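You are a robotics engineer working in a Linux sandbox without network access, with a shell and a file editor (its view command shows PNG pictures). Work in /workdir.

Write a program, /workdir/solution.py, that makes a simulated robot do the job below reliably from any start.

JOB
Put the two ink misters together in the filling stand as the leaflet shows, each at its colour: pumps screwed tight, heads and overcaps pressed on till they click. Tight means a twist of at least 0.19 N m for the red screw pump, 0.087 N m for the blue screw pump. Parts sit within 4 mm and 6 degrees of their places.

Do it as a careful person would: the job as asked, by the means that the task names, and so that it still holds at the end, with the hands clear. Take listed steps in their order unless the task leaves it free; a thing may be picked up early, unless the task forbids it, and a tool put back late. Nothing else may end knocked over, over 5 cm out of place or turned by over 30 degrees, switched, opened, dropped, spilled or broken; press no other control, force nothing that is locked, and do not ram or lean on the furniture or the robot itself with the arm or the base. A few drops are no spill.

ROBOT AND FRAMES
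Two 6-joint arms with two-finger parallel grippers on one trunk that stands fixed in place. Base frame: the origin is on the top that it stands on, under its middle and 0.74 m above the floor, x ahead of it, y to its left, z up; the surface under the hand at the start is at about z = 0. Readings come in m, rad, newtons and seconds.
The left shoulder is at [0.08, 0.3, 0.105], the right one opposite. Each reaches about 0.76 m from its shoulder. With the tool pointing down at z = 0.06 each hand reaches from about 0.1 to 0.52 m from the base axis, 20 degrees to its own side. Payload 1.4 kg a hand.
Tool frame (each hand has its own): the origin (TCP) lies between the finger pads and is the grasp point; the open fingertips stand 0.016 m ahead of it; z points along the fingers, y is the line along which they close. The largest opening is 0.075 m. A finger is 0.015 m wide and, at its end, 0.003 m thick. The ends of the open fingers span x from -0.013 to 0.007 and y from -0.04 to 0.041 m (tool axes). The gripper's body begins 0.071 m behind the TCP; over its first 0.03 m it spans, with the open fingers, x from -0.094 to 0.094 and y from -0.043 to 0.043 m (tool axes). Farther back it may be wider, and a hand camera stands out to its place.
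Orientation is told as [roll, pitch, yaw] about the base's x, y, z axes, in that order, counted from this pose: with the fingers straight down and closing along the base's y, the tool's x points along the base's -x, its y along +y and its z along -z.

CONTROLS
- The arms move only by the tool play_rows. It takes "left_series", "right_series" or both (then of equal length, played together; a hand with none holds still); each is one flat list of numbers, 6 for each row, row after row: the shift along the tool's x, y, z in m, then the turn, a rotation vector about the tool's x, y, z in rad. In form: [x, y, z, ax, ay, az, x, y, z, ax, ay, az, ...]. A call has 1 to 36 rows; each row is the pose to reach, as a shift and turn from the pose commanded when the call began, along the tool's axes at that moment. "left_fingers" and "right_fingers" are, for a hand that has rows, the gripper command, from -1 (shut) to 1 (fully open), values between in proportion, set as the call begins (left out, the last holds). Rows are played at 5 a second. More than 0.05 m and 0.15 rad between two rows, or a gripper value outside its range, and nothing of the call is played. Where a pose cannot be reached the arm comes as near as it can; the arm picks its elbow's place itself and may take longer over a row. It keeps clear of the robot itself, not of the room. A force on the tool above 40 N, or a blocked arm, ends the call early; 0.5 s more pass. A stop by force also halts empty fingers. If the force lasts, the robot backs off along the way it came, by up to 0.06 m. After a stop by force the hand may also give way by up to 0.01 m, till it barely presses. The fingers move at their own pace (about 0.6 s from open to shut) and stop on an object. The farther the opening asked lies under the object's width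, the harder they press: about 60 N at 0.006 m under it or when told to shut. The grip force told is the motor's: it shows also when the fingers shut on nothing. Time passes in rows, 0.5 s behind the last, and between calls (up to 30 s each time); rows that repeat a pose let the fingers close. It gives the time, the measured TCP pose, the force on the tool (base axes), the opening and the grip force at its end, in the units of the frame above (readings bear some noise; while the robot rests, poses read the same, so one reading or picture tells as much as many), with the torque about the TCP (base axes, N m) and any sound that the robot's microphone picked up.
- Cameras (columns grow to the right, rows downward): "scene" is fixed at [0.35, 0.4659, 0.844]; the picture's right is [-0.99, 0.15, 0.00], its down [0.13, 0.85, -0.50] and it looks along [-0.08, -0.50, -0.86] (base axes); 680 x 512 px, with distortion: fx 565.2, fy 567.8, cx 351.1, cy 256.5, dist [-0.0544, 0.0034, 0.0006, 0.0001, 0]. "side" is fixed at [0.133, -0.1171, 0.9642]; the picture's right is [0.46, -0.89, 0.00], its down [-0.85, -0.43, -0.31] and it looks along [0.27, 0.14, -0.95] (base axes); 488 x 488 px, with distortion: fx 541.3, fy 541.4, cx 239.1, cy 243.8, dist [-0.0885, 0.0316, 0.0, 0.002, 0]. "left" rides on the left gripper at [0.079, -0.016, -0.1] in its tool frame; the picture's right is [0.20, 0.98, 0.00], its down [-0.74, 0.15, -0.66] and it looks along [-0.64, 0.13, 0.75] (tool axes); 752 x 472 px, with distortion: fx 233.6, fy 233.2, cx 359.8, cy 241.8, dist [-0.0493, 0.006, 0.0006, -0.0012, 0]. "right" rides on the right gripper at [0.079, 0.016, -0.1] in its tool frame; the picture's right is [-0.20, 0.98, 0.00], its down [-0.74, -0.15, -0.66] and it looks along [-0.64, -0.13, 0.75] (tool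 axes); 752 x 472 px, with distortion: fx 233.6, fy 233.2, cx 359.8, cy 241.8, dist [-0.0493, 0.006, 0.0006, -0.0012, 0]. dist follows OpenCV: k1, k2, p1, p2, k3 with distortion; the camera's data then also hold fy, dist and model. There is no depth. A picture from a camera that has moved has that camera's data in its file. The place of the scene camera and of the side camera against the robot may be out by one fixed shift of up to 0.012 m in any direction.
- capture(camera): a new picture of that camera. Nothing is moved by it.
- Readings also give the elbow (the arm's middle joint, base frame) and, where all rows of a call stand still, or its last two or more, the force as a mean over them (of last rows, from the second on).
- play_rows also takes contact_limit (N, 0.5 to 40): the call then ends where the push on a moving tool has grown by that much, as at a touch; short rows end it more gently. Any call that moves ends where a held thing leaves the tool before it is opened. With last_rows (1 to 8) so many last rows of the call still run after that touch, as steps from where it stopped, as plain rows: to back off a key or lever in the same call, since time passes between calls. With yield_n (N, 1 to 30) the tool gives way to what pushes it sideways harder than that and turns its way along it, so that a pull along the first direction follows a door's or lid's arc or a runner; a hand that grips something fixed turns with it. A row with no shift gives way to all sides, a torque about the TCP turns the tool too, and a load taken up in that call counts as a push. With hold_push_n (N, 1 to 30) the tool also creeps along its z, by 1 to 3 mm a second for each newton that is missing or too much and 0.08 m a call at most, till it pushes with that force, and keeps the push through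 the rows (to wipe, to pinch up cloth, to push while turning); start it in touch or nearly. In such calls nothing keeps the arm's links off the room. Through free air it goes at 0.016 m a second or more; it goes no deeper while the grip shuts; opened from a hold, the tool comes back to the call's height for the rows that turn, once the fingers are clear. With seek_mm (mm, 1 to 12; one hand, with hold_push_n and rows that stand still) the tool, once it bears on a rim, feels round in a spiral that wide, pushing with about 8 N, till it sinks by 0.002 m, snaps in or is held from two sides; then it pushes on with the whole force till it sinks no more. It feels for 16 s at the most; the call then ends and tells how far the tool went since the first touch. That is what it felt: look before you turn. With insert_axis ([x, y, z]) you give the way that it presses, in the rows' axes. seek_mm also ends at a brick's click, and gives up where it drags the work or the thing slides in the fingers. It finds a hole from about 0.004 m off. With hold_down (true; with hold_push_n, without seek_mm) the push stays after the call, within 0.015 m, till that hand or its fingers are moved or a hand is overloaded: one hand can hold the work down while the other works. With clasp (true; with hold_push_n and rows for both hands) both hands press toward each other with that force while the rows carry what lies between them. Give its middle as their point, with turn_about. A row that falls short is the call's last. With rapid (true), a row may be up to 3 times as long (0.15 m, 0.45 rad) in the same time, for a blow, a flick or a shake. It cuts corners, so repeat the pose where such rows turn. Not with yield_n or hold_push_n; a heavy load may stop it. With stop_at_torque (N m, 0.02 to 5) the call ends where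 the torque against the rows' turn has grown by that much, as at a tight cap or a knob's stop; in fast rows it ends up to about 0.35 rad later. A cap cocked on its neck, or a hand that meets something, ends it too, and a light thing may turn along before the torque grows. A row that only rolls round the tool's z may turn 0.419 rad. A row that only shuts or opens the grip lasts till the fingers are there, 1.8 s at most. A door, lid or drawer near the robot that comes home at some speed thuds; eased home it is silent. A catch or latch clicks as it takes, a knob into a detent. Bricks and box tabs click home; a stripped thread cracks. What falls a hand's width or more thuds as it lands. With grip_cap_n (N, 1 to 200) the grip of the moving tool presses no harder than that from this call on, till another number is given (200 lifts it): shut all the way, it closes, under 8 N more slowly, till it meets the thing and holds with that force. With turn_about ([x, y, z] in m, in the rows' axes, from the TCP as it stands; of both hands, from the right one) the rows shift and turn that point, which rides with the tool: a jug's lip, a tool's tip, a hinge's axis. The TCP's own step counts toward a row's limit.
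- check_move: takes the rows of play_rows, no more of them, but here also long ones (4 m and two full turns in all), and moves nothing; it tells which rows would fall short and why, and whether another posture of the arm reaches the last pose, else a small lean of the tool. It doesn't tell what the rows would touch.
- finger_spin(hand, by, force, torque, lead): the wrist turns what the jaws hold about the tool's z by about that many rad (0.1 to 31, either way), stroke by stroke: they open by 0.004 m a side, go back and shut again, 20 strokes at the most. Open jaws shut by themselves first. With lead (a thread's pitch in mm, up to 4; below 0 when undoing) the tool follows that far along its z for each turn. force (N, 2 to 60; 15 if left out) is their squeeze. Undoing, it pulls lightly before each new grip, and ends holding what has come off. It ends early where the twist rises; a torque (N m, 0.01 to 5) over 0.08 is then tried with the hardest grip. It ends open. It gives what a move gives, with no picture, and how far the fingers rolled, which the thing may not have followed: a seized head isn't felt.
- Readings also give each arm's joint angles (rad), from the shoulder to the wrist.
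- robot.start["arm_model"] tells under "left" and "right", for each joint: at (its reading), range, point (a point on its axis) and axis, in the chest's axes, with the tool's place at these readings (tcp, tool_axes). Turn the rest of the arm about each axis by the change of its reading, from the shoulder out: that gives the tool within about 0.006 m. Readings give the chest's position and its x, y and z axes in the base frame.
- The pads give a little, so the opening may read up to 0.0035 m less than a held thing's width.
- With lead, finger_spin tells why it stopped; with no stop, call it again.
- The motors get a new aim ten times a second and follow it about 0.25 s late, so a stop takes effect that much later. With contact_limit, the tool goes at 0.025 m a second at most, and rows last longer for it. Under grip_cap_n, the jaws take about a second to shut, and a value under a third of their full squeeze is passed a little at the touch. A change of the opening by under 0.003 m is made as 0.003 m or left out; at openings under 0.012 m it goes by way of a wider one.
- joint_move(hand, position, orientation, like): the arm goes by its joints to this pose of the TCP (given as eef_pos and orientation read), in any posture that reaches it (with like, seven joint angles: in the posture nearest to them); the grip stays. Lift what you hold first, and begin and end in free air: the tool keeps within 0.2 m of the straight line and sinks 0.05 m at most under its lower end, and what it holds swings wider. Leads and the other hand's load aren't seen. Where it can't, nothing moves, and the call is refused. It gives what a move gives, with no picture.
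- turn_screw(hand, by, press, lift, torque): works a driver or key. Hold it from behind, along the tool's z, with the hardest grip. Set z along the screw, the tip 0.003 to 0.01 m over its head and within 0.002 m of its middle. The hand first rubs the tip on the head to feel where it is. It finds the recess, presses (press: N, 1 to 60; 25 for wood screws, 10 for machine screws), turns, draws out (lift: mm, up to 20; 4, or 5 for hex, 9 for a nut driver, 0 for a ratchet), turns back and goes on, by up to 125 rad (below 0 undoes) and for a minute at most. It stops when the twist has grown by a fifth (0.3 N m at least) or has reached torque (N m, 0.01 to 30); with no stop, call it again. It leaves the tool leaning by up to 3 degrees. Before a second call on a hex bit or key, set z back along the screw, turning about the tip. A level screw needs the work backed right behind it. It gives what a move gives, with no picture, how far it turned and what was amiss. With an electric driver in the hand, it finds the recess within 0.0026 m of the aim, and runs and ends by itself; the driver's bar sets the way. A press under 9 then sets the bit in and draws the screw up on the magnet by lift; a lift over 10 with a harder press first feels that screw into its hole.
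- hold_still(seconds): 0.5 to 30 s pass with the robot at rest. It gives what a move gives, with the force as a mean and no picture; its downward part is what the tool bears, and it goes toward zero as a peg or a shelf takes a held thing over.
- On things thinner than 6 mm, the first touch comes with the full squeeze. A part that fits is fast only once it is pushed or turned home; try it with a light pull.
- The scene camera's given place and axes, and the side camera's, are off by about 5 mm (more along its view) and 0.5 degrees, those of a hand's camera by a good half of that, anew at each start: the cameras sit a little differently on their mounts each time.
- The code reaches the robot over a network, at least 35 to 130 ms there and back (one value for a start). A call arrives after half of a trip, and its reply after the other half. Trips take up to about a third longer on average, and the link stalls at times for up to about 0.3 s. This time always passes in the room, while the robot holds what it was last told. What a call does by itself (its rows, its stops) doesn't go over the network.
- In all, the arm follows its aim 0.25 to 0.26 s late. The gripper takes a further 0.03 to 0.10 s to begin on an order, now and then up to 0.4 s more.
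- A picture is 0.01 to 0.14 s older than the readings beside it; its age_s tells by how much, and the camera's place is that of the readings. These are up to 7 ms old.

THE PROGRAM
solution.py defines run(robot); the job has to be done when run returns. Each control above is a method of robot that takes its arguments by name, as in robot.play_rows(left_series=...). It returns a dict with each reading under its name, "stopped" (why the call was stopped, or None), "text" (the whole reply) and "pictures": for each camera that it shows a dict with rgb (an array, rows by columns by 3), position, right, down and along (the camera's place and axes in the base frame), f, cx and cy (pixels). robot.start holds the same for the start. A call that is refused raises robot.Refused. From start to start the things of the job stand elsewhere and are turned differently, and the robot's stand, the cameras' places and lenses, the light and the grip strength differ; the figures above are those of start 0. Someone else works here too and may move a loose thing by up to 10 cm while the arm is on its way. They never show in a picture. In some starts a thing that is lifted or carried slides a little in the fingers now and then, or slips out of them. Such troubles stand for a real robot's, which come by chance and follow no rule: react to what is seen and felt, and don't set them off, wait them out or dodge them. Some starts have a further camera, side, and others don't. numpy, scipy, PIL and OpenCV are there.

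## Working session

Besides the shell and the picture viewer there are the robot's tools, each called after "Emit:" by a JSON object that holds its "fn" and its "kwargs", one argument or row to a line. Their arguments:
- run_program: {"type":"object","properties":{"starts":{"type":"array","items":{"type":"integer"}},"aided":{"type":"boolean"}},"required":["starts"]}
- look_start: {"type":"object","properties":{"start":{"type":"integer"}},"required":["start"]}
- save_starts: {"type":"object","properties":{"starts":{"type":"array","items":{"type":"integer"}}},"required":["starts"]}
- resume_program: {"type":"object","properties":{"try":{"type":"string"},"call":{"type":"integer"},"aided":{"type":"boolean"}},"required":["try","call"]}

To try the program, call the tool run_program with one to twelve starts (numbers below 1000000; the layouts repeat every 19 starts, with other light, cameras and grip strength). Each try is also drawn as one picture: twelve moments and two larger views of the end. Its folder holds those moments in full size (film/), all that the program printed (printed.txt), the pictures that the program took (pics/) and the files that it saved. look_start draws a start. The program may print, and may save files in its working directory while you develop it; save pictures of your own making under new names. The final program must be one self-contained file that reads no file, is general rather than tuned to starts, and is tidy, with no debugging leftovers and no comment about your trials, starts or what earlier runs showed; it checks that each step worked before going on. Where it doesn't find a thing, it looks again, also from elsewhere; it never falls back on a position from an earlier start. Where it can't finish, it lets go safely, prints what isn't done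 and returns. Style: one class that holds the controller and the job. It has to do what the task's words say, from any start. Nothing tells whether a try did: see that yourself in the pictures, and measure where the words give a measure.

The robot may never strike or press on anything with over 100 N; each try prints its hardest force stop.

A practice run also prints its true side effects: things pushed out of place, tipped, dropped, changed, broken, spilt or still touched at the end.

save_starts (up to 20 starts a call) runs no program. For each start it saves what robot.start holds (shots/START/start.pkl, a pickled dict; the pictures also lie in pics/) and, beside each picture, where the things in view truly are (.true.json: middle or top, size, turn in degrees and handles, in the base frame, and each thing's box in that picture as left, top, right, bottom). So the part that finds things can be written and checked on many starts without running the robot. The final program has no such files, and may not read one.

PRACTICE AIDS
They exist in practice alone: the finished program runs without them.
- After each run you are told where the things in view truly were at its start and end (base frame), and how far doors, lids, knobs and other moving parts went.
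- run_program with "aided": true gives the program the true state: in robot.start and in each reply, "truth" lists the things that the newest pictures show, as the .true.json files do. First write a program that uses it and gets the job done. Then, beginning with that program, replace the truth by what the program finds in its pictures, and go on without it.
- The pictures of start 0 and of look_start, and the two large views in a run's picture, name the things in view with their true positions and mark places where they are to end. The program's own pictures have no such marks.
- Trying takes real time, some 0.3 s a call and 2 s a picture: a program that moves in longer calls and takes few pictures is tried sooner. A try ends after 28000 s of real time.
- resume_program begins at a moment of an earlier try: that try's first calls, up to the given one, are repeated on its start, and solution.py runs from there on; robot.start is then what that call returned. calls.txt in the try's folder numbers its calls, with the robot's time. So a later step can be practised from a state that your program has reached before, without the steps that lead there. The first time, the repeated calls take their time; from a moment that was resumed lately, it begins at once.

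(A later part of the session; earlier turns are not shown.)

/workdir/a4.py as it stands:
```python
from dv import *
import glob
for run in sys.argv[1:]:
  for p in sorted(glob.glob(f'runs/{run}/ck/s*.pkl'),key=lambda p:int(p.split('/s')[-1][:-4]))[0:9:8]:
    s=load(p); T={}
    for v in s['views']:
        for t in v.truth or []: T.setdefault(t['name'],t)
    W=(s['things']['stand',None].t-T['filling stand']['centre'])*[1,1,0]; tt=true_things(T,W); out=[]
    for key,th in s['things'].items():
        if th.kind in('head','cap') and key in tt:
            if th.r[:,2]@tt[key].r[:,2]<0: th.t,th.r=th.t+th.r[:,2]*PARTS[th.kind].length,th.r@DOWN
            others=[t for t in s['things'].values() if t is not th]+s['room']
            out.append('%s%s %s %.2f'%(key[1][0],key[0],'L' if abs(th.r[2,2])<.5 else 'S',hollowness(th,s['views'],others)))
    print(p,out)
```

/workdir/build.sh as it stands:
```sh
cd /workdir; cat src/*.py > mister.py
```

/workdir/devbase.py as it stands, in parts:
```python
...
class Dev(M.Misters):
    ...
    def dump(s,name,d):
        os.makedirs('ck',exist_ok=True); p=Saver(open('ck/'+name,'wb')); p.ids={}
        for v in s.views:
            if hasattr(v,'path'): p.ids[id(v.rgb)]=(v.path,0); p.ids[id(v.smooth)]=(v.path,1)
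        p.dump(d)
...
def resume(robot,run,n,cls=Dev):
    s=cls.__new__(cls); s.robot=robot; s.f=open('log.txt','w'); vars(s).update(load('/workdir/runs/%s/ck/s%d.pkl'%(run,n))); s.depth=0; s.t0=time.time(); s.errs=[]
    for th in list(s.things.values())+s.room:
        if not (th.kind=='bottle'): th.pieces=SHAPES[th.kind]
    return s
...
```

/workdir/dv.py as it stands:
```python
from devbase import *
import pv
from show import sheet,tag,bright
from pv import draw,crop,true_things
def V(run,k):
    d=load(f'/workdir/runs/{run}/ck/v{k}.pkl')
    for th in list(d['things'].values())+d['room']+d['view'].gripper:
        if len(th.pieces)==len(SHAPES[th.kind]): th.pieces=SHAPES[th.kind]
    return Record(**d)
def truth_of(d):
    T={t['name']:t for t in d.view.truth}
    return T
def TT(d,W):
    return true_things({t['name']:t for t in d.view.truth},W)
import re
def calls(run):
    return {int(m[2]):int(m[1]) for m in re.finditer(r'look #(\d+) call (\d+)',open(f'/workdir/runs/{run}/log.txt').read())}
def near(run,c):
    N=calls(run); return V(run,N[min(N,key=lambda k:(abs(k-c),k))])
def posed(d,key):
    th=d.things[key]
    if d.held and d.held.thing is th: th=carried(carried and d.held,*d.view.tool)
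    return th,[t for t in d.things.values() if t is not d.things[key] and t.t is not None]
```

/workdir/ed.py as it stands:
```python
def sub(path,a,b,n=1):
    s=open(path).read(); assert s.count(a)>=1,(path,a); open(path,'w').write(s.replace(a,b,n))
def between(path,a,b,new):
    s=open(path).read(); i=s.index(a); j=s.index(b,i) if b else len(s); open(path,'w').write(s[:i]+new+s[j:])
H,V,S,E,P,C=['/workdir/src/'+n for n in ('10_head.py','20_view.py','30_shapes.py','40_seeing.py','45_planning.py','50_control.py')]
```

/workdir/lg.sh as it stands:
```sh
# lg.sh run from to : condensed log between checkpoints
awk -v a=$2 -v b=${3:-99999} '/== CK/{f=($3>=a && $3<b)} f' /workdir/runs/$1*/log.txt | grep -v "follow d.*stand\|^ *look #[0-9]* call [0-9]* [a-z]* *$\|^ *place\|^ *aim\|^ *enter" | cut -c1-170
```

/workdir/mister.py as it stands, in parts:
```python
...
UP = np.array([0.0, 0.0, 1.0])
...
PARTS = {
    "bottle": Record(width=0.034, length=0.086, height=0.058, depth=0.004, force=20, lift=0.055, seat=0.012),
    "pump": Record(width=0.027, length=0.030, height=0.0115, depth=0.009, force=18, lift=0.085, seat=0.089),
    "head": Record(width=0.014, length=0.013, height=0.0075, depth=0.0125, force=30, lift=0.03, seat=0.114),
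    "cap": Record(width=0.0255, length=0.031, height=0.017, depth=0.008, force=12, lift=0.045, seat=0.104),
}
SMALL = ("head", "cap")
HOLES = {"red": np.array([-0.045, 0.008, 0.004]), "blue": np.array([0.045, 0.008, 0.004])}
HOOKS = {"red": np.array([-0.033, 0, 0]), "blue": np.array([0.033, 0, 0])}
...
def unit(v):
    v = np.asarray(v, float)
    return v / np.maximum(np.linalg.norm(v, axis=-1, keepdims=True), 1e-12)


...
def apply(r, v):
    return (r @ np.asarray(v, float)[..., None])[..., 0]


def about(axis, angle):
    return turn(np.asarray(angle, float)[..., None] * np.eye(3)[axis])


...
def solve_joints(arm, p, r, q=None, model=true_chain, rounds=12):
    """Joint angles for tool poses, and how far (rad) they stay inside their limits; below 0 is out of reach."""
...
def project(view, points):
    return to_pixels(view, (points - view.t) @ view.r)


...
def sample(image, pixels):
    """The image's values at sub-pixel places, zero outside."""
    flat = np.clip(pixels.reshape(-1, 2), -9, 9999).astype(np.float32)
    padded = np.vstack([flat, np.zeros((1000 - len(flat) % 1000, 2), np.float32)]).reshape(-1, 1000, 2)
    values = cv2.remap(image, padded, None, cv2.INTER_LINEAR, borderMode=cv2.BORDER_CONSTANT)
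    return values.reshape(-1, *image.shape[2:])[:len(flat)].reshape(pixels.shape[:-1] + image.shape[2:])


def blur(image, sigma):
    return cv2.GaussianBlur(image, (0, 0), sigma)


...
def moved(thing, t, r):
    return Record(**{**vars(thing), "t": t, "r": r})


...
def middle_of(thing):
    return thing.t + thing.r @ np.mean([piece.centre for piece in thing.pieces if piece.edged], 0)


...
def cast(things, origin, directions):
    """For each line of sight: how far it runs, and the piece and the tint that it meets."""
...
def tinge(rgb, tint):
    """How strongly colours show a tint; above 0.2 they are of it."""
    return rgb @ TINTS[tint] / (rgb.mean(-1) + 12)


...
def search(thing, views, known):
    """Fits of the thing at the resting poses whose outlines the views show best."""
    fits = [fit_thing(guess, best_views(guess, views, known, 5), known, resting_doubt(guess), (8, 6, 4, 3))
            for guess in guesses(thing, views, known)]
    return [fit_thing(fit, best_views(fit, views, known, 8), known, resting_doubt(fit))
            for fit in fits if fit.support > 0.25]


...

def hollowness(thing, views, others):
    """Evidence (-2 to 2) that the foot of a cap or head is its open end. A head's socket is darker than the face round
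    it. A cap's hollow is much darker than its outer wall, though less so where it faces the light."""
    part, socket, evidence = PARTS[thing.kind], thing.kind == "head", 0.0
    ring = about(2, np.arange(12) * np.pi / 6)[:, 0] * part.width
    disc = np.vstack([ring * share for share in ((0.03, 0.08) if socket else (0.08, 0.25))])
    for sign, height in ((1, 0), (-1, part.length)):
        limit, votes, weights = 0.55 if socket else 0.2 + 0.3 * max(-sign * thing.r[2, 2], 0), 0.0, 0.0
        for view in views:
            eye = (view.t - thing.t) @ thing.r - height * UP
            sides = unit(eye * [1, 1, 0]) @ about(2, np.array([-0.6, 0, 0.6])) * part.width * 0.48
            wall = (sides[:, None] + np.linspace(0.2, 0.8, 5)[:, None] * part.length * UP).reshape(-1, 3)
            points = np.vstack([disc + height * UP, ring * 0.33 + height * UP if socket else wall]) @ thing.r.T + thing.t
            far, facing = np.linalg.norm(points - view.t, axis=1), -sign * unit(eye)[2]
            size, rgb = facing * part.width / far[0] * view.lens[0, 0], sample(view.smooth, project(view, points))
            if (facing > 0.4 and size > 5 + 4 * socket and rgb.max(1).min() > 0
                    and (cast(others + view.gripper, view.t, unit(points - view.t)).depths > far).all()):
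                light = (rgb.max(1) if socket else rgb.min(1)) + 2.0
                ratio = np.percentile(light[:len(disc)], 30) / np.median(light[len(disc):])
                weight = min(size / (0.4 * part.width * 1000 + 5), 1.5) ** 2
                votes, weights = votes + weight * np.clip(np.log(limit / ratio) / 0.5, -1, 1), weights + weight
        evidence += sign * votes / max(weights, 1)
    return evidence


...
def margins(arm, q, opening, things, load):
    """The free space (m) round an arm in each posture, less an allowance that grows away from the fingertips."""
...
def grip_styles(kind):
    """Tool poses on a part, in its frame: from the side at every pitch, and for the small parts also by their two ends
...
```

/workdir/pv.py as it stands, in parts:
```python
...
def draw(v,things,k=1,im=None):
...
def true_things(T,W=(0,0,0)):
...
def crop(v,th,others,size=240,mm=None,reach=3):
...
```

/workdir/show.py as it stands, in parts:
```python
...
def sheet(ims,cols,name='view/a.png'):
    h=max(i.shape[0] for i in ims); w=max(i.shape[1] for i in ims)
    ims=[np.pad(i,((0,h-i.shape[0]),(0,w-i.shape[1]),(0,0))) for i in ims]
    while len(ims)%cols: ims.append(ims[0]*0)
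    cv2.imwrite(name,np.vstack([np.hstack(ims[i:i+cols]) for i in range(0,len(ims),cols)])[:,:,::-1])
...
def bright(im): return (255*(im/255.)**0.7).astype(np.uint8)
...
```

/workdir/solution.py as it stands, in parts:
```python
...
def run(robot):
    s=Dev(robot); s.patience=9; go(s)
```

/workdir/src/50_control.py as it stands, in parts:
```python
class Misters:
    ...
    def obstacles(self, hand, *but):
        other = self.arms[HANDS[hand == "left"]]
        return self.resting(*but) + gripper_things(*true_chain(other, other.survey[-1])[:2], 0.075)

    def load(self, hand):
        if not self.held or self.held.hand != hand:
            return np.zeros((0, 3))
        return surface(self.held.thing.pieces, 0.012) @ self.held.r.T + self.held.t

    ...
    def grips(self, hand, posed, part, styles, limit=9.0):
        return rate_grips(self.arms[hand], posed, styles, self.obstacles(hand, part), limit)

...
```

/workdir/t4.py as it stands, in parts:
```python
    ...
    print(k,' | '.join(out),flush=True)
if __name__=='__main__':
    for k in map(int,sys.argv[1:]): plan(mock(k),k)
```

```bash
cd /workdir && cat > a5.py <<'E'
from dv import *
import glob
rows=[]
for d in sorted(glob.glob('runs/044_*')+glob.glob('runs/034_*')+glob.glob('runs/032_*')):
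    log=open(d+'/log.txt').read(); s0=load(sorted(glob.glob(d+'/ck/s*.pkl'),key=lambda p:int(p.split('/s')[-1][:-4]))[0]); T={}
    for v in s0['views']:
        for t in v.truth or []: T.setdefault(t['name'],t)
    tt=true_things(T)
    for col in ('red','blue'):
        m=re.search(r'== CK (\d+) [^\n]*\npick %s_cap'%col,log)
        if not m: continue
        s=load(d+'/ck/s%s.pkl'%m[1]); th=s['things']['cap',col]; wrong=th.r[:,2]@tt['cap',col].r[:,2]<0
        if wrong: th.t,th.r=th.t+th.r[:,2]*0.031,th.r@DOWN
        others=[t for t in s['things'].values() if t is not th and t.t is not None]+s['room']
        views={v.number:v for v in s0['views']+s['views']}
        for v in views.values():
            for sign,h in ((1,0),(-1,0.031)):
                eye=(v.t-th.t)@th.r-h*UP; c=th.t+th.r[:,2]*h; far=np.linalg.norm(c-v.t); facing=-sign*unit(eye)[2]; size=facing*.0255/far*v.lens[0,0]
                u=project(v,c)
                if facing>0.3 and size>5 and (u>15).all() and (u<[737,457]).all() and (c-v.t)@v.r[:,2]>0 and (cast(others+v.gripper,v.t,unit(c-v.t)[None]).depths>far).all():
                    e=hollowness(th,[v],others)
                    rows.append(Record(run=d[5:],col=col,n=v.number,open=sign==1,facing=facing,size=size,e=e,wrong=wrong,lying=abs(th.r[2,2])<.5,im=crop0(v,th) if 0 else None,th=moved(th,th.t,th.r),v=Record(**{k:x for k,x in vars(v).items() if k not in('smooth','truth')}),used=v.number in [w.number for w in s['views']]))
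for r in rows:
    u=project(r.v,middle_of(r.th)).astype(int); x0,y0=max(u[0]-60,0),max(u[1]-60,0); r.v.rgb=r.v.rgb[y0:y0+120,x0:x0+120].copy(); r.v.lens=r.v.lens-[[0,0,x0],[0,0,y0],[0,0,0]]
pickle.dump(rows,open('/tmp/ends.pkl','wb'))
print(len(rows),sorted({(r.run,r.col) for r in rows if r.wrong}))
E
cat > a6.py <<'E'
from dv import *
rows=pickle.load(open('/tmp/ends.pkl','rb'))
def tile(r,size=110):
    P=np.vstack([pc.points for pc in r.th.pieces])@r.th.r.T+r.th.t; uv=project(r.v,P); c=(uv.min(0)+uv.max(0))/2; half=np.ptp(uv,axis=0).max()/2*1.15+2
    k=size/2/half; im=bright(cv2.warpAffine(r.v.rgb,np.array([[k,0,size/2-k*c[0]],[0,k,size/2-k*c[1]]]),(size,size),flags=cv2.INTER_CUBIC))
    cv2.putText(im,'%s %s %.1f'%(r.run.split('start')[1],'O' if r.open else 'C',r.e),(2,11),0,.4,(255,255,0),1); cv2.putText(im,'f%.2f s%d'%(r.facing,r.size),(2,size-3),0,.35,(255,255,0),1); return im
if __name__=='__main__':
    bad=sorted([r for r in rows if r.lying and r.e<0],key=lambda r:r.e); print(len(bad),sum(r.lying and r.e>0 for r in rows))
    sheet([tile(r) for r in bad[:36]],12)
E
python3 a5.py && python3 a6.py
```

```text
757 [('044_start15', 'blue'), ('044_start18', 'blue'), ('044_start9', 'red')]
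31 325
```

View /workdir/view/a.png

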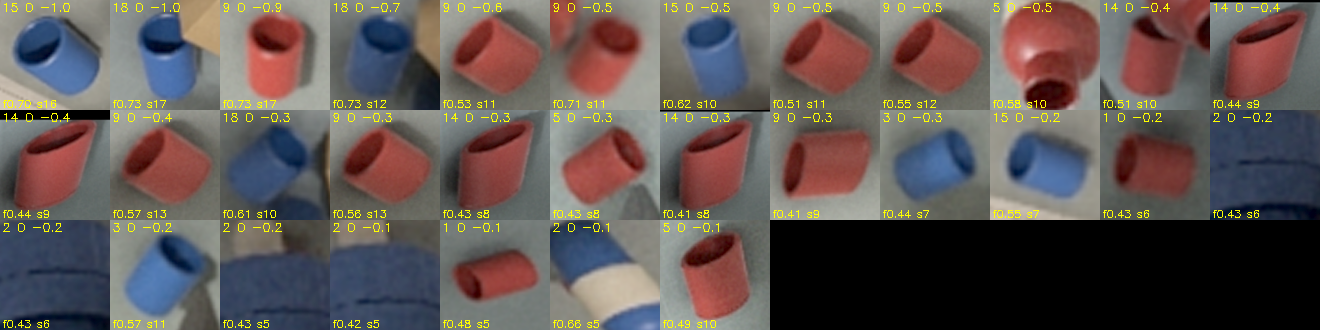

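```bash
cd /workdir && cat > a7.py <<'E'
from a6 import *
ring=about(2,np.arange(16)*np.pi/8)[:,0]*0.0255
def feats(r):
    th,v=r.th,r.v; h=0 if r.open else 0.031; sm=blur(v.rgb.astype(np.float32),0.6)
    def S(P): return sample(sm,project(v,P@th.r.T+th.t))
    eye=(v.t-th.t)@th.r-h*UP; sides=unit(eye*[1,1,0])@about(2,np.array([-0.6,0,0.6]))*0.0255*0.48
    wall=S((sides[:,None]+np.linspace(.2,.8,5)[:,None]*0.031*UP).reshape(-1,3))
    disc=S(np.vstack([ring*k for k in (0.1,0.22,0.33)])+h*UP); rim=S(ring*0.45+h*UP)
    out=[]
    for f in (lambda x:x.min(1)+2,lambda x:x.max(1)+2):
        d,w,m=f(disc),f(wall),f(rim); lo=np.percentile(d,12)
        out+=[np.log(lo/np.percentile(d,88)),np.log(lo/np.median(m)),np.log(lo/np.median(w))]
    col=tinge(np.vstack([disc,wall]),th.colour)
    return out+[np.percentile(col,20)]
if __name__=='__main__':
    R=[r for r in rows if r.facing>0.4]; F=np.array([feats(r) for r in R]); O=np.array([r.open for r in R]); Z=np.array([r.size for r in R]); good=F[:,6]>0.2
    print(len(R),good.sum()); np.set_printoptions(precision=2)
    for a,b in ((5,8),(8,12),(12,99)):
        k=good&(Z>=a)&(Z<b); print('size',a,b,(k&O).sum(),(k&~O).sum())
        for j,n in enumerate('min:even min:rim min:wall max:even max:rim max:wall'.split()):
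            print('  ',n,'open',np.percentile(F[k&O,j],[50,90,97,100]),'closed',np.percentile(F[k&~O,j],[0,3,10,50]))
E
python3 a7.py
```

```text
633 577
size 5 8 23 42
   min:even open [-1.17 -0.79 -0.77 -0.75] closed [-0.56 -0.56 -0.53 -0.3 ]
   min:rim open [-2.   -1.33 -1.17 -1.12] closed [-0.91 -0.85 -0.78 -0.51]
   min:wall open [-2.12 -1.32 -1.   -0.9 ] closed [-1.12 -0.78 -0.63 -0.01]
   max:even open [-0.56 -0.35 -0.28 -0.17] closed [-0.51 -0.48 -0.44 -0.31]
   max:rim open [-0.88 -0.34 -0.3  -0.3 ] closed [-0.48 -0.39 -0.32 -0.16]
   max:wall open [-1.37 -0.69 -0.61 -0.56] closed [-1.01 -0.95 -0.74  0.17]
size 8 12 77 164
   min:even open [-1.3  -0.68 -0.57 -0.46] closed [-1.01 -0.65 -0.51 -0.28]
   min:rim open [-2.19 -1.49 -1.17 -0.18] closed [-1.13 -0.81 -0.7  -0.44]
   min:wall open [-2.44 -1.33 -0.94  0.44] closed [-1.65 -1.36 -0.99 -0.53]
   max:even open [-0.48 -0.22 -0.18 -0.17] closed [-0.67 -0.54 -0.49 -0.35]
   max:rim open [-0.79 -0.5  -0.23 -0.06] closed [-0.69 -0.58 -0.39 -0.15]
   max:wall open [-1.37 -0.69 -0.46  0.42] closed [-1.37 -1.23 -1.09 -0.5 ]
size 12 99 103 168
   min:even open [-1.04 -0.54 -0.46 -0.38] closed [-1.17 -0.86 -0.67 -0.3 ]
   min:rim open [-2.18 -1.78 -1.28 -1.16] closed [-1.09 -0.91 -0.76 -0.42]
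   min:wall open [-2.62 -1.65 -1.14 -0.98] closed [-1.79 -1.61 -1.44 -0.55]
   max:even open [-0.58 -0.39 -0.24 -0.14] closed [-0.65 -0.6  -0.51 -0.35]
   max:rim open [-1.02 -0.62 -0.35 -0.26] closed [-0.58 -0.44 -0.39 -0.18]
   max:wall open [-1.63 -0.89 -0.67 -0.4 ] closed [-1.36 -1.34 -1.26 -0.47]
```

```bash
cd /workdir && cat > a8.py <<'E'
from a7 import *
R=[r for r in rows if r.facing>0.4]; F=np.array([feats(r) for r in R]); k=F[:,6]>0.2; R=[r for r,g in zip(R,k) if g]; F=F[k]
O=np.array([r.open for r in R]); Z=np.array([r.size for r in R]); Ly=np.array([r.lying for r in R]); np.set_printoptions(precision=2)
def lr(X):
    X=np.c_[X,np.ones(len(X))]; w=np.zeros(X.shape[1])
    for _ in range(60):
        p=1/(1+np.exp(-X@w)); w+=np.linalg.solve(X.T@(X*(p*(1-p))[:,None])+.05*np.eye(len(w)),X.T@(O-p)-.05*w)
    s=X@w; return w,(s>0)!=O,np.mean(np.log1p(np.exp(-s*(2*O-1))))
for cols in ([1],[2],[1,2],[0,1,2],[2,5],[1,4],[1,2,5],[1,2,4,5],[0,1,2,3,4,5]):
    w,bad,l=lr(F[:,cols]); print(cols,w,bad.sum(),'%.3f'%l)
for name,x in (('rim',F[:,1]),('sat',F[:,2]-F[:,5]),('satrim',F[:,1]-F[:,4]),('mix',F[:,1]+F[:,2]-F[:,5])):
    print(name,'open',np.percentile(x[O],[50,90,97,99,100]),'closed',np.percentile(x[~O],[0,1,3,10,50]),'standing',np.percentile(x[~O&~Ly],[0,50]))
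x=F[:,1]+F[:,2]-F[:,5]; worst=sorted(range(len(R)),key=lambda i:(x[i]+1.3)*(1-2*O[i]))[:12]
for i in worst: R[i].e=x[i]
sheet([tile(R[i]) for i in worst],12)
E
python3 a8.py
```

```text
[1] [-8.1  -9.16] 4 0.046
[2] [-4.31 -6.55] 35 0.153
[1, 2] [-9.79  1.38 -9.39] 2 0.041
[0, 1, 2] [-1.37 -9.46  1.61 -9.7 ] 2 0.041
[2, 5] [-7.3   5.21 -5.79] 26 0.119
[1, 4] [-8.7   2.1  -9.04] 3 0.045
[1, 2, 5] [-9.07 -0.87  2.93 -9.04] 2 0.039
[1, 2, 4, 5] [-8.53 -0.93 -2.62  3.55 -9.02] 3 0.038
[0, 1, 2, 3, 4, 5] [-2.73 -6.07 -1.71  8.34 -5.84  3.17 -7.18] 2 0.029
rim open [-2.17 -1.61 -1.18 -1.12 -0.18] closed [-1.13 -0.98 -0.89 -0.74 -0.45] standing [-0.62 -0.38]
sat open [-0.93 -0.55 -0.36 -0.32  0.02] closed [-1.04 -0.68 -0.56 -0.4   0.04] standing [-0.53  0.15]
satrim open [-1.19 -0.87 -0.61 -0.32 -0.11] closed [-1.41 -0.68 -0.6  -0.53 -0.32] standing [-1.41 -0.43]
mix open [-3.12 -2.25 -1.59 -1.46 -0.16] closed [-1.83 -1.5  -1.41 -0.96 -0.43] standing [-0.86 -0.26]
```

View /workdir/view/a.png

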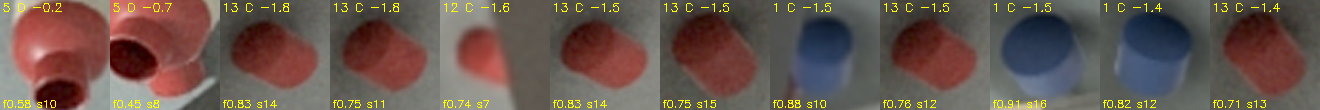

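```bash
cd /workdir && cat > /tmp/e2.py <<'E'
from ed import *
between(E,'def hollowness',None,'''def hollowness(thing, views, others):
    """Evidence (-2 to 2) that the foot of a cap or head is its open end: in its weakest colour, a hollow is much darker
    than the rim round it."""
    part, (inside, rim, limit), evidence = PARTS[thing.kind], HOLLOWS[thing.kind], 0.0
    face = (about(2, np.arange(16) * np.pi / 8)[:, 0] * np.r_[inside, rim][:, None, None] * part.width).reshape(-1, 3)
    for sign, height in ((1, 0), (-1, part.length)):
        points, votes, weights = (face + height * UP) @ thing.r.T + thing.t, 0.0, 0.0
        for view in views:
            far, facing = np.linalg.norm(points - view.t, axis=1), sign * unit(points[0] - view.t) @ thing.r[:, 2]
            size, rgb = facing * part.width / far[0] * view.lens[0, 0], sample(view.smooth, project(view, points))
            if (facing > 0.4 and size > 9 and rgb.max(1).min() > 0
                    and (cast(others + view.gripper, view.t, unit(points - view.t)).depths > far).all()):
                weakest, weight = rgb.min(1) + 2.0, min(size / (0.4 * part.width * 1000 + 5), 1.5) ** 2
                ratio = np.percentile(weakest[:-16], 12) / np.median(weakest[-16:])
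                votes, weights = votes + weight * np.clip(np.log(limit / ratio) / 0.5, -1, 1), weights + weight
        evidence += sign * votes / max(weights, 1)
    return evidence


''')
sub(H,'HOLES = {','''# The open ends of the small parts: radii inside the hollow and on its rim (shares of the width), and how dark it is.
HOLLOWS = {"head": ((0.03, 0.08), 0.33, 0.42), "cap": ((0.1, 0.22, 0.33), 0.45, 0.32)}
HOLES = {''')
E
PYTHONPATH=. python3 /tmp/e2.py; sh build.sh; python3 a4.py 034_start4 034_start6 044_start{1,9,10,11,12,13,14,15,16,17,18} | cut -d/ -f2,4- | tr -d "',[]" | paste - -; python3 - <<'E'
from dv import *
s=load('runs/034_start4/ck/s410.pkl'); th=s['things']['head','red']; others=[t for t in s['things'].values() if t is not th]+s['room']
print([round(float(hollowness(th,[v],others)),2) for v in s['views'] if v.number>=th.since])
E
```

```text
034_start4/s38.pkl rhead S 0.00 bhead S 1.00 rcap L 1.00 bcap L 0.00	034_start4/s287.pkl rhead S 0.00 bhead S 0.00 rcap L 0.00 bcap L 0.00
034_start6/s38.pkl rhead S 1.00 bhead S 0.79 rcap L 1.00 bcap L 0.00	034_start6/s282.pkl rhead S 0.00 bhead S 1.00 rcap L 0.00 bcap L 0.00
044_start1/s38.pkl rhead S 1.00 bhead S 1.00 rcap L 1.00 bcap L 0.34	044_start1/s219.pkl rhead S 0.00 bhead S 1.00 rcap L 0.32 bcap L 0.87
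044_start9/s38.pkl rhead S 0.00 bhead S 1.00 rcap L 0.40 bcap L 0.00	044_start9/s215.pkl rhead S 1.00 bhead S 1.00 rcap L 1.00 bcap L 1.00
044_start10/s38.pkl rhead S 0.00 bhead S 1.00 rcap L 1.00 bcap L 0.76	044_start10/s219.pkl rhead S 1.00 bhead S 1.00 rcap L 1.00 bcap L 0.99
044_start11/s38.pkl rhead S 1.00 bhead S 0.00 rcap L 1.00 bcap L 1.00	044_start11/s209.pkl rhead S 0.00 bhead S 1.00 rcap L 1.00 bcap L 1.73
044_start12/s43.pkl rhead S 0.00 bhead S 1.00 rcap L 0.00 bcap L 1.00	044_start12/s220.pkl rhead S 1.00 bhead S 0.00 rcap L 1.35 bcap L 1.00
044_start13/s38.pkl rhead S 0.76 bhead S 1.00 rcap L 1.63 bcap L 0.59	044_start13/s214.pkl rhead S 1.00 bhead S 1.00 rcap L 0.93 bcap L 0.00
044_start14/s38.pkl rhead S 1.00 bhead S 1.00 rcap L 0.00 bcap L 0.54	044_start14/s202.pkl rhead S 1.00 bhead S 1.00 rcap L 1.00 bcap L 0.72
044_start15/s38.pkl rhead S 0.88 bhead S 0.82 rcap S 1.00 bcap L 0.05	044_start15/s214.pkl rhead S 0.00 bhead S 1.00 rcap S 1.00 bcap L 0.87
044_start16/s38.pkl rhead S 1.00 bhead S 1.00 rcap S 1.00 bcap L 1.00	044_start16/s208.pkl rhead S 0.00 bhead S 1.00 rcap S 1.00 bcap L 1.00
044_start17/s38.pkl rhead S 1.00 bhead S 1.00 rcap L 1.00 bcap L 0.00	044_start17/s219.pkl rhead S 0.00 bhead S 1.00 rcap L 1.00 bcap L 1.00
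044_start18/s38.pkl rhead S 0.00 bhead S 1.00 rcap L 0.56 bcap L 0.83	044_start18/s220.pkl rhead S 1.00 bhead S 1.00 rcap L 0.95 bcap L 0.72
[0.0, 0.73, 1.0, 1.0, 1.0]
```

```bash
cd /workdir && sh lg.sh 044_start1 451 515 | grep -v "^ *glide\|follow" | cut -c1-132 | head -42; echo; sh lg.sh 044_start17 399 487 | grep -v "^ *glide" | cut -c1-132 | head -34
```

```text
== CK 451 t=1142 real 1089 blue cap
put
 fly 452 left . p [296.6  71.2 176.7] l30 F [ 0.9 -0.3  0.8] Mz -0.02 op 24.8 g15
   hold SLID [ 6.  -0.   0.6] [ 0.1 17.7 -0.1] sup 0.39 0.57 0.61 0.45 0.25 /45 blue cap [296.2  70.3 149.8] t17.7 TRUE [303.2  66.2
   hold sup 0.50 0.52 0.43 0.29 0.23 /45 blue cap [301.   68.1 133. ] t1.0 TRUE [302.   62.3 136.3] t19 y76
  swing 457 left [13.7 -0.7 23. ] 0.01298 p [298.8  69.  153.6] l48 F [-1.   1.7  2.2] Mz -0.01 op 24.8 g15
  swing 459 left [13.7 -0.7 23. ] -0.008 p [297.6  72.  159.7] l49 F [1.1 0.  0. ] Mz -0.01 op 24.8 g15
   hold sup 0.50 0.49 0.40 0.26 0.25 /48 blue cap [303.6  65.6 134.4] t1.5 TRUE [305.   60.3 138.3] t19 y76
   hold sup 0.51 0.52 0.39 0.28 0.20 /46 blue cap [300.4  68.6 133.3] t1.2 TRUE [301.   63.3 137.3] t19 y76
  swing 463 left [13.8 -0.8 22.6] 0.01333 p [298.9  69.7 153.8] l48 F [-1.   1.6  2.6] Mz -0.02 op 24.8 g15
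  swing 465 left [13.8 -0.8 22.6] -0.008 p [297.1  73.  159.6] l49 F [ 1.  -1.  -0.5] Mz 0.03 op 24.8 g15
   hold sup 0.51 0.47 0.41 0.27 0.22 /47 blue cap [303.   66.2 134.7] t1.5 TRUE [304.   60.3 138.3] t19 y76
   hold sup 0.49 0.52 0.39 0.30 0.23 /48 blue cap [302.7  67.  133.1] t1.1 TRUE [304.   61.3 136.3] t19 y76
  swing 469 left [13.7 -0.5 22.9] 0.01307 p [302.2  68.4 154. ] l49 F [-1.4  1.4  2.6] Mz 0.01 op 24.8 g15
  swing 471 left [13.7 -0.5 22.9] -0.008 p [299.4  71.7 160. ] l49 F [ 0.8 -0.6 -0.2] Mz 0.0 op 24.8 g15
   hold sup 0.55 0.48 0.38 0.24 0.21 /48 blue cap [305.1  64.9 135. ] t1.6 TRUE [306.   59.3 138.3] t19 y76
   hold sup 0.50 0.53 0.43 0.29 0.22 /43 blue cap [301.8  68.2 132.5] t1.0 TRUE [303.   62.3 136.3] t19 y76
  swing 475 left [13.7 -1.  22.8] 0.0125 p [300.8  70.3 154.1] l49 F [-0.8  0.1  2.5] Mz -0.01 op 24.8 g15
  swing 477 left [13.7 -1.  22.8] -0.008 p [298.2  72.4 161.3] l50 F [ 0.8 -1.2 -0.3] Mz 0.0 op 24.8 g15
   hold sup 0.49 0.47 0.55 0.35 0.24 /47 blue cap [304.3  65.6 136.4] t2.0 TRUE [304.9  60.1 139.4] t20 y76
   hold sup 0.51 0.50 0.62 0.29 0.23 /48 blue cap [302.8  69.  133.1] t1.2 TRUE [304.   63.3 136.3] t19 y76
  swing 481 left [13.6 -1.  22.8] 0.01312 p [301.6  71.1 153.6] l49 F [-2.7  2.2  3.4] Mz -0.04 op 24.8 g14
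  swing 483 left [13.6 -1.  22.8] -0.008 p [299.7  73.3 160.1] l49 F [ 0.4 -0.1 -0.6] Mz 0.01 op 24.8 g15
   hold sup 0.53 0.51 0.42 0.35 0.22 /48 blue cap [305.4  66.5 135. ] t1.8 TRUE [306.   61.3 138.3] t19 y76
   hold sup 0.46 0.49 0.52 0.24 0.21 /43 blue cap [300.8  66.9 132.6] t1.1 TRUE [302.   61.3 136.3] t19 y76
  swing 488 left [13.3 -0.9 22.6] 0.01261 p [300.4  68.4 154.1] l49 F [-2.   1.5  1.9] Mz -0.01 op 24.8 g15
  swing 490 left [13.3 -0.9 22.6] -0.008 p [297.8  71.9 159.5] l49 F [-0.3 -1.2  0.6] Mz 0.03 op 24.8 g15
!!  the blue cap doesn't go in
recover
== CK 491 t=1232 real 1206 blue cap
put
 fly 492 left . p [299.8  75.7 177.1] l47 F [ 0.1 -0.4  0.8] Mz 0.02 op 24.8 g14
   hold SLID [-4.7  1.   2.7] [ -0.1 -12.5   0.1] sup 0.45 0.48 0.71 0.23 0.20 /51 blue cap [302.2  63.4 153. ] t11.6 TRUE [299.5  6
   hold sup 0.75 /40 blue cap [301.1  68.1 133.4] t1.0 TRUE [300.9  66.2 134.6] t6 y37
  swing 498 left [ 9.1 -0.3 25.3] 0.0134 p [301.5  73.8 145.6] l34 F [ 0.   0.5 -0.4] Mz 0.01 op 24.8 g15
   hold sup 0.76 /41 blue cap [302.1  67.4 119.5] t1.6 TRUE [302.3  65.6 120.5] t4 y37
   hold sup 0.72 /42 blue cap [301.8  67.4 117.3] t1.2 TRUE [300.9  65.2 118.6] t6 y37
  swing 503 left [ 9.1  0.1 25.3] 0.0143 p [303.9  71.5 138.3] l36 F [-2.   1.7  5.1] Mz 0.05 op 24.8 g15
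  swing 505 left [ 9.1  0.1 25.3] -0.008 p [302.6  70.9 143.4] l37 F [ 1.1 -1.8 -0.6] Mz 0.0 op 24.8 g15
   hold sup 0.74 /39 blue cap [304.5  64.4 117.9] t1.5 TRUE [303.9  62.2 118.6] t6 y37
   hold sup 0.74 /41 blue cap [302.5  66.1 116.2] t1.1 TRUE [301.9  64.2 117.6] t6 y37
   hold sup 0.76 /42 blue cap [302.8  67.6 117.2] t1.2 TRUE [301.9  65.2 118.6] t6 y37

== CK 399 t=1043 real 1004 red cap
put
 fly 400 left . p [303.9  73.  166.9] l79 F [-1.  -0.5  0. ] Mz -0.04 op 24.0 g15
   hold SLID [-1.2 -0.2 -1. ] [-0.  -0.   0.1] sup 0.68 /43 red cap [303.8  67.2 149.4] t2.0 TRUE [303.   65.6 149.5] t2 y80
   follow d [0.3 0.9 0. ] sup 0.68 red bottle [304.1  68.1  12. ] t0.1 TRUE [304.1  68.1  12. ] t0 y-106
   hold sup 0.66 0.67 0.73 0.66 0.14 /42 red cap [302.   68.4 135.1] t1.5 TRUE [301.1  67.8 134.5] t1 y80
   follow d [0. 0. 0.] sup 0.57 0.58 red bottle [304.1  68.1  12. ] t0.1 TRUE [304.1  68.1  12. ] t0 y-106
   hold sup 0.67 /41 red cap [304.2  68.3 132.4] t1.4 TRUE [303.1  67.8 132.5] t1 y80
   follow d [0. 0. 0.] sup 0.54 0.54 red bottle [304.1  68.1  12. ] t0.1 TRUE [304.1  68.1  12. ] t0 y-106
  swing 417 left [-16.7  -0.2   9.1] 0.01237 p [305.9  74.5 138.7] l80 F [-1.2 -0.9  0.5] Mz -0.01 op 24.0 g16
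   hold sup 0.71 /39 red cap [304.3  68.1 120.8] t1.5 TRUE [304.   66.6 120.5] t2 y80
   follow d [ 0.   0.2 -0. ] sup 0.58 0.58 red bottle [304.1  68.3  12. ] t0.1 TRUE [304.1  68.1  12. ] t0 y-106
   hold sup 0.68 /38 red cap [304.6  69.2 117.2] t1.1 TRUE [304.1  68.8 116.5] t1 y80
   follow d [-0.2  0.   0. ] sup 0.67 red bottle [303.9  68.3  12. ] t0.1 TRUE [304.1  68.1  12. ] t0 y-106
   hold sup 0.69 /38 red cap [302.7  68.5 116.7] t1.1 TRUE [302.1  67.8 116.5] t1 y80
   follow d [ 0.2 -0.   0. ] sup 0.59 0.60 red bottle [304.2  68.3  12. ] t0.1 TRUE [304.1  68.1  12. ] t0 y-106
   hold sup 0.68 /39 red cap [302.9  69.2 118.6] t1.3 TRUE [302.1  68.8 118.5] t1 y80
   follow d [-0.  -0.1  0. ] sup 0.65 0.64 red bottle [304.1  68.2  12. ] t0.1 TRUE [304.1  68.1  12. ] t0 y-106
   hold sup 0.69 /37 red cap [305.7  69.7 115.7] t1.4 TRUE [305.1  68.8 115.5] t1 y80
   follow d [-0.1 -0.  -0. ] sup 0.75 red bottle [304.   68.1  12. ] t0.1 TRUE [304.1  68.1  12. ] t0 y-106
   hold sup 0.67 /40 red cap [300.4  68.9 116.7] t1.2 TRUE [300.1  68.8 116.5] t1 y80
   follow d [-0.5  0.2  0. ] sup 0.67 red bottle [303.5  68.3  12. ] t0.1 TRUE [304.3  68.8  12. ] t1 y-106
!!  the red cap doesn't come over its place
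recover
== CK 455 t=1237 real 1240 red cap
put
 fly 456 left . p [305.3  74.9 165.5] l80 F [ 0.9  1.1 -1.3] Mz -0.01 op 24.0 g16
   hold sup 0.76 /44 red cap [304.2  69.  147. ] t0.2 TRUE [304.1  68.1 147.5] t0 y80
   follow d [ 0.4 -0.1  0. ] sup 0.64 0.64 red bottle [304.   68.3  12. ] t0.1 TRUE [304.1  68.1  12. ] t0 y-106
   hold sup 0.68 /41 red cap [303.7  68.5 133.9] t1.4 TRUE [303.1  67.8 133.5] t1 y80
   follow d [0. 0. 0.] sup 0.55 0.56 red bottle [304.   68.3  12. ] t0.1 TRUE [304.1  68.1  12. ] t0 y-106
  swing 466 left [-16.5  -0.2   9.1] 0.01386 p [306.3  74.5 139. ] l80 F [-1.5 -0.3  0.7] Mz 0.02 op 24.0 g16
   hold sup 0.70 /38 red cap [305.   68.2 120.9] t1.5 TRUE [305.   67.6 120.5] t2 y80
   follow d [ 0.  -0.1  0. ] sup 0.69 red bottle [304.   68.2  12. ] t0.1 TRUE [304.1  68.1  12. ] t0 y-106
```

```bash
cd /workdir && sh lg.sh 044_start1 440 458 | grep "hold\|grip\|follow" | cut -c1-170 | head -9; python3 - <<'E'
from dv import *
ims=[]; N=calls('044_start1'); ks=[k for c,k in N.items() if 447<=c<=457 or 492<=c<=498]; print([(c,k) for c,k in N.items() if k in ks])
for k in ks[:6]:
    d=V('044_start1',k); th,o=posed(d,('cap','blue')); ims.append(crop(d.view,th,o+d.room,220))
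sheet(ims,6)
E
```

```text
 grip 441 left 0.0415 p [303.   73.7 173.4] l61 F [-0.9 -0.6 -1.1] Mz 0.02 op 41.8 g0
 follow d [-2.5  0.6 -0. ] sup 0.85 blue cap [299.4  68.4 107.7] t0.1 TRUE [302.2  67.2 105.5] t0 y77
 follow d [-1.   0.5 -0. ] sup 0.85 blue cap [298.4  68.9 107.7] t0.1 TRUE [302.2  67.2 105.5] t0 y77
 follow d [0. 0. 0.] sup 0.50 0.35 blue cap [298.4  68.9 107.7] t0.1 TRUE [302.2  67.2 105.5] t0 y77
 grip 449 left 0 12 p [295.3  72.7 130.8] l30 F [ 1.7 -1.2  0.2] Mz -0.01 op 24.8 g15
   hold SLID [ 6.  -0.   0.6] [ 0.1 17.7 -0.1] sup 0.39 0.57 0.61 0.45 0.25 /45 blue cap [296.2  70.3 149.8] t17.7 TRUE [303.2  66.2 151.5] t0 y77
   follow d [-0.6 -0.6 -0. ] sup 0.78 blue bottle [301.2  67.3  12. ] t0.0 TRUE [302.2  67.2  12. ] t0 y90
   hold sup 0.50 0.52 0.43 0.29 0.23 /45 blue cap [301.   68.1 133. ] t1.0 TRUE [302.   62.3 136.3] t19 y76
   follow d [-0.   0.2  0. ] sup 0.80 blue bottle [301.2  67.5  12. ] t0.0 TRUE [302.2  67.2  12. ] t0 y90
[(448, 123), (450, 124), (453, 125), (456, 126), (493, 143), (497, 144)]
```

View /workdir/view/a.png

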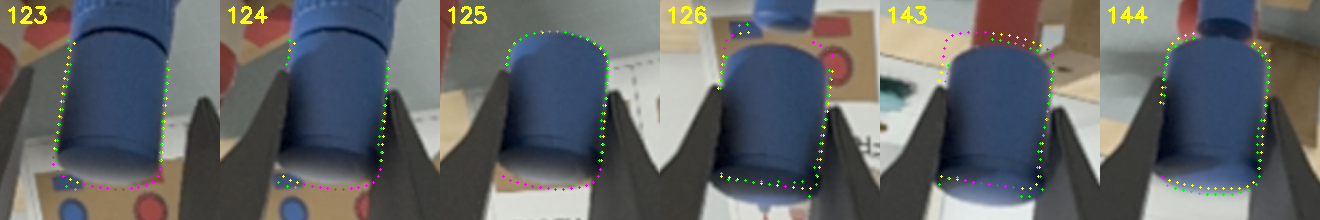

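```bash
cd /workdir && cat > t5.py <<'E'
from dv import *
class R: pass
s=resume(R(),'044_start18',425); os.remove('log.txt'); s.f=sys.stdout
part=s.things['cap','blue']; print(middle_of(part)*1000,part.r[:,2]*1000,s.things['stand',None].t*1000)
styles=grip_styles('cap')
for h in HANDS:
    w=s.grips(h,part,part,styles).worth; print(h,w.max(),np.flatnonzero(w))
    frames=part.r@SPINS; p,r=part.t+apply(frames,styles.p[:,None]),frames@styles.r[:,None]; op=np.broadcast_to(styles.width[:,None]+0.008,r.shape[:2])
    k=np.argwhere(r[...,2,2]<-0.3); P,Rr,O=p[tuple(k.T)],r[tuple(k.T)],op[tuple(k.T)]
    q,room=solve_joints(s.arms[h],P,Rr); m=margins(s.arms[h],q,O,s.obstacles(h,part),np.zeros((0,3))); m[room<0.05]=-1
    for i in np.argsort(-m)[:6]: print('  ',k[i],'m %.1f room %.2f'%(m[i]*1000,room[i]),'z',Rr[i][:,2]*100,'x',Rr[i][:,0]*100,'skew %.2f'%Rr[i][2,1])
d=near('044_start18',424); cv2.imwrite('view/a.png',draw(d.view,[t for t in d.things.values() if t.t is not None])[...,::-1])
E
OMP_NUM_THREADS=1 python3 t5.py
```

```text
[407.01 -30.54  21.  ] [-727.85 -685.73    0.  ] [340.2   40.22   7.99]
left 0.0 []
   [ 7 18] m 2.0 room 0.09 z [-12.64 -11.91 -98.48] x [-71.68 -67.53  17.37] skew 0.00
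   [ 5 19] m 1.4 room 0.27 z [-26.08 -45.23 -85.29] x [-68.99 -53.07  49.24] skew -0.17
   [ 6 19] m 0.4 room 0.36 z [-13.7  -35.33 -92.54] x [-72.47 -60.11  33.68] skew -0.17
   [ 8 18] m -1.1 room 0.13 z [  -0.   -0. -100.] x [-72.79 -68.57   0.  ] skew 0.00
   [ 7 19] m -1.1 room 0.43 z [ -0.91 -24.35 -96.98] x [-73.75 -65.34  17.1 ] skew -0.17
   [ 5 20] m -1.5 room 0.56 z [-16.08 -55.85 -81.38] x [-74.76 -46.94  46.98] skew -0.34
right 0.0 []
   [ 8 17] m 2.3 room 0.15 z [-11.91  12.64 -98.48] x [-72.79 -68.57   0.  ] skew 0.17
   [ 8 16] m 0.8 room 0.09 z [-23.45  24.89 -93.97] x [-72.79 -68.57   0.  ] skew 0.34
   [ 9 17] m 0.3 room 0.48 z [  0.91  24.35 -96.98] x [-73.75 -65.34 -17.1 ] skew 0.17
   [ 9 16] m 0.1 room 0.44 z [-10.46  36.42 -92.54] x [-75.75 -63.21 -16.32] skew 0.34
   [10 17] m -0.1 room 0.78 z [ 13.7   35.33 -92.54] x [-72.47 -60.12 -33.68] skew 0.17
   [10 16] m -0.7 room 0.75 z [  2.85  46.85 -88.3 ] x [-76.42 -55.92 -32.14] skew 0.34
```

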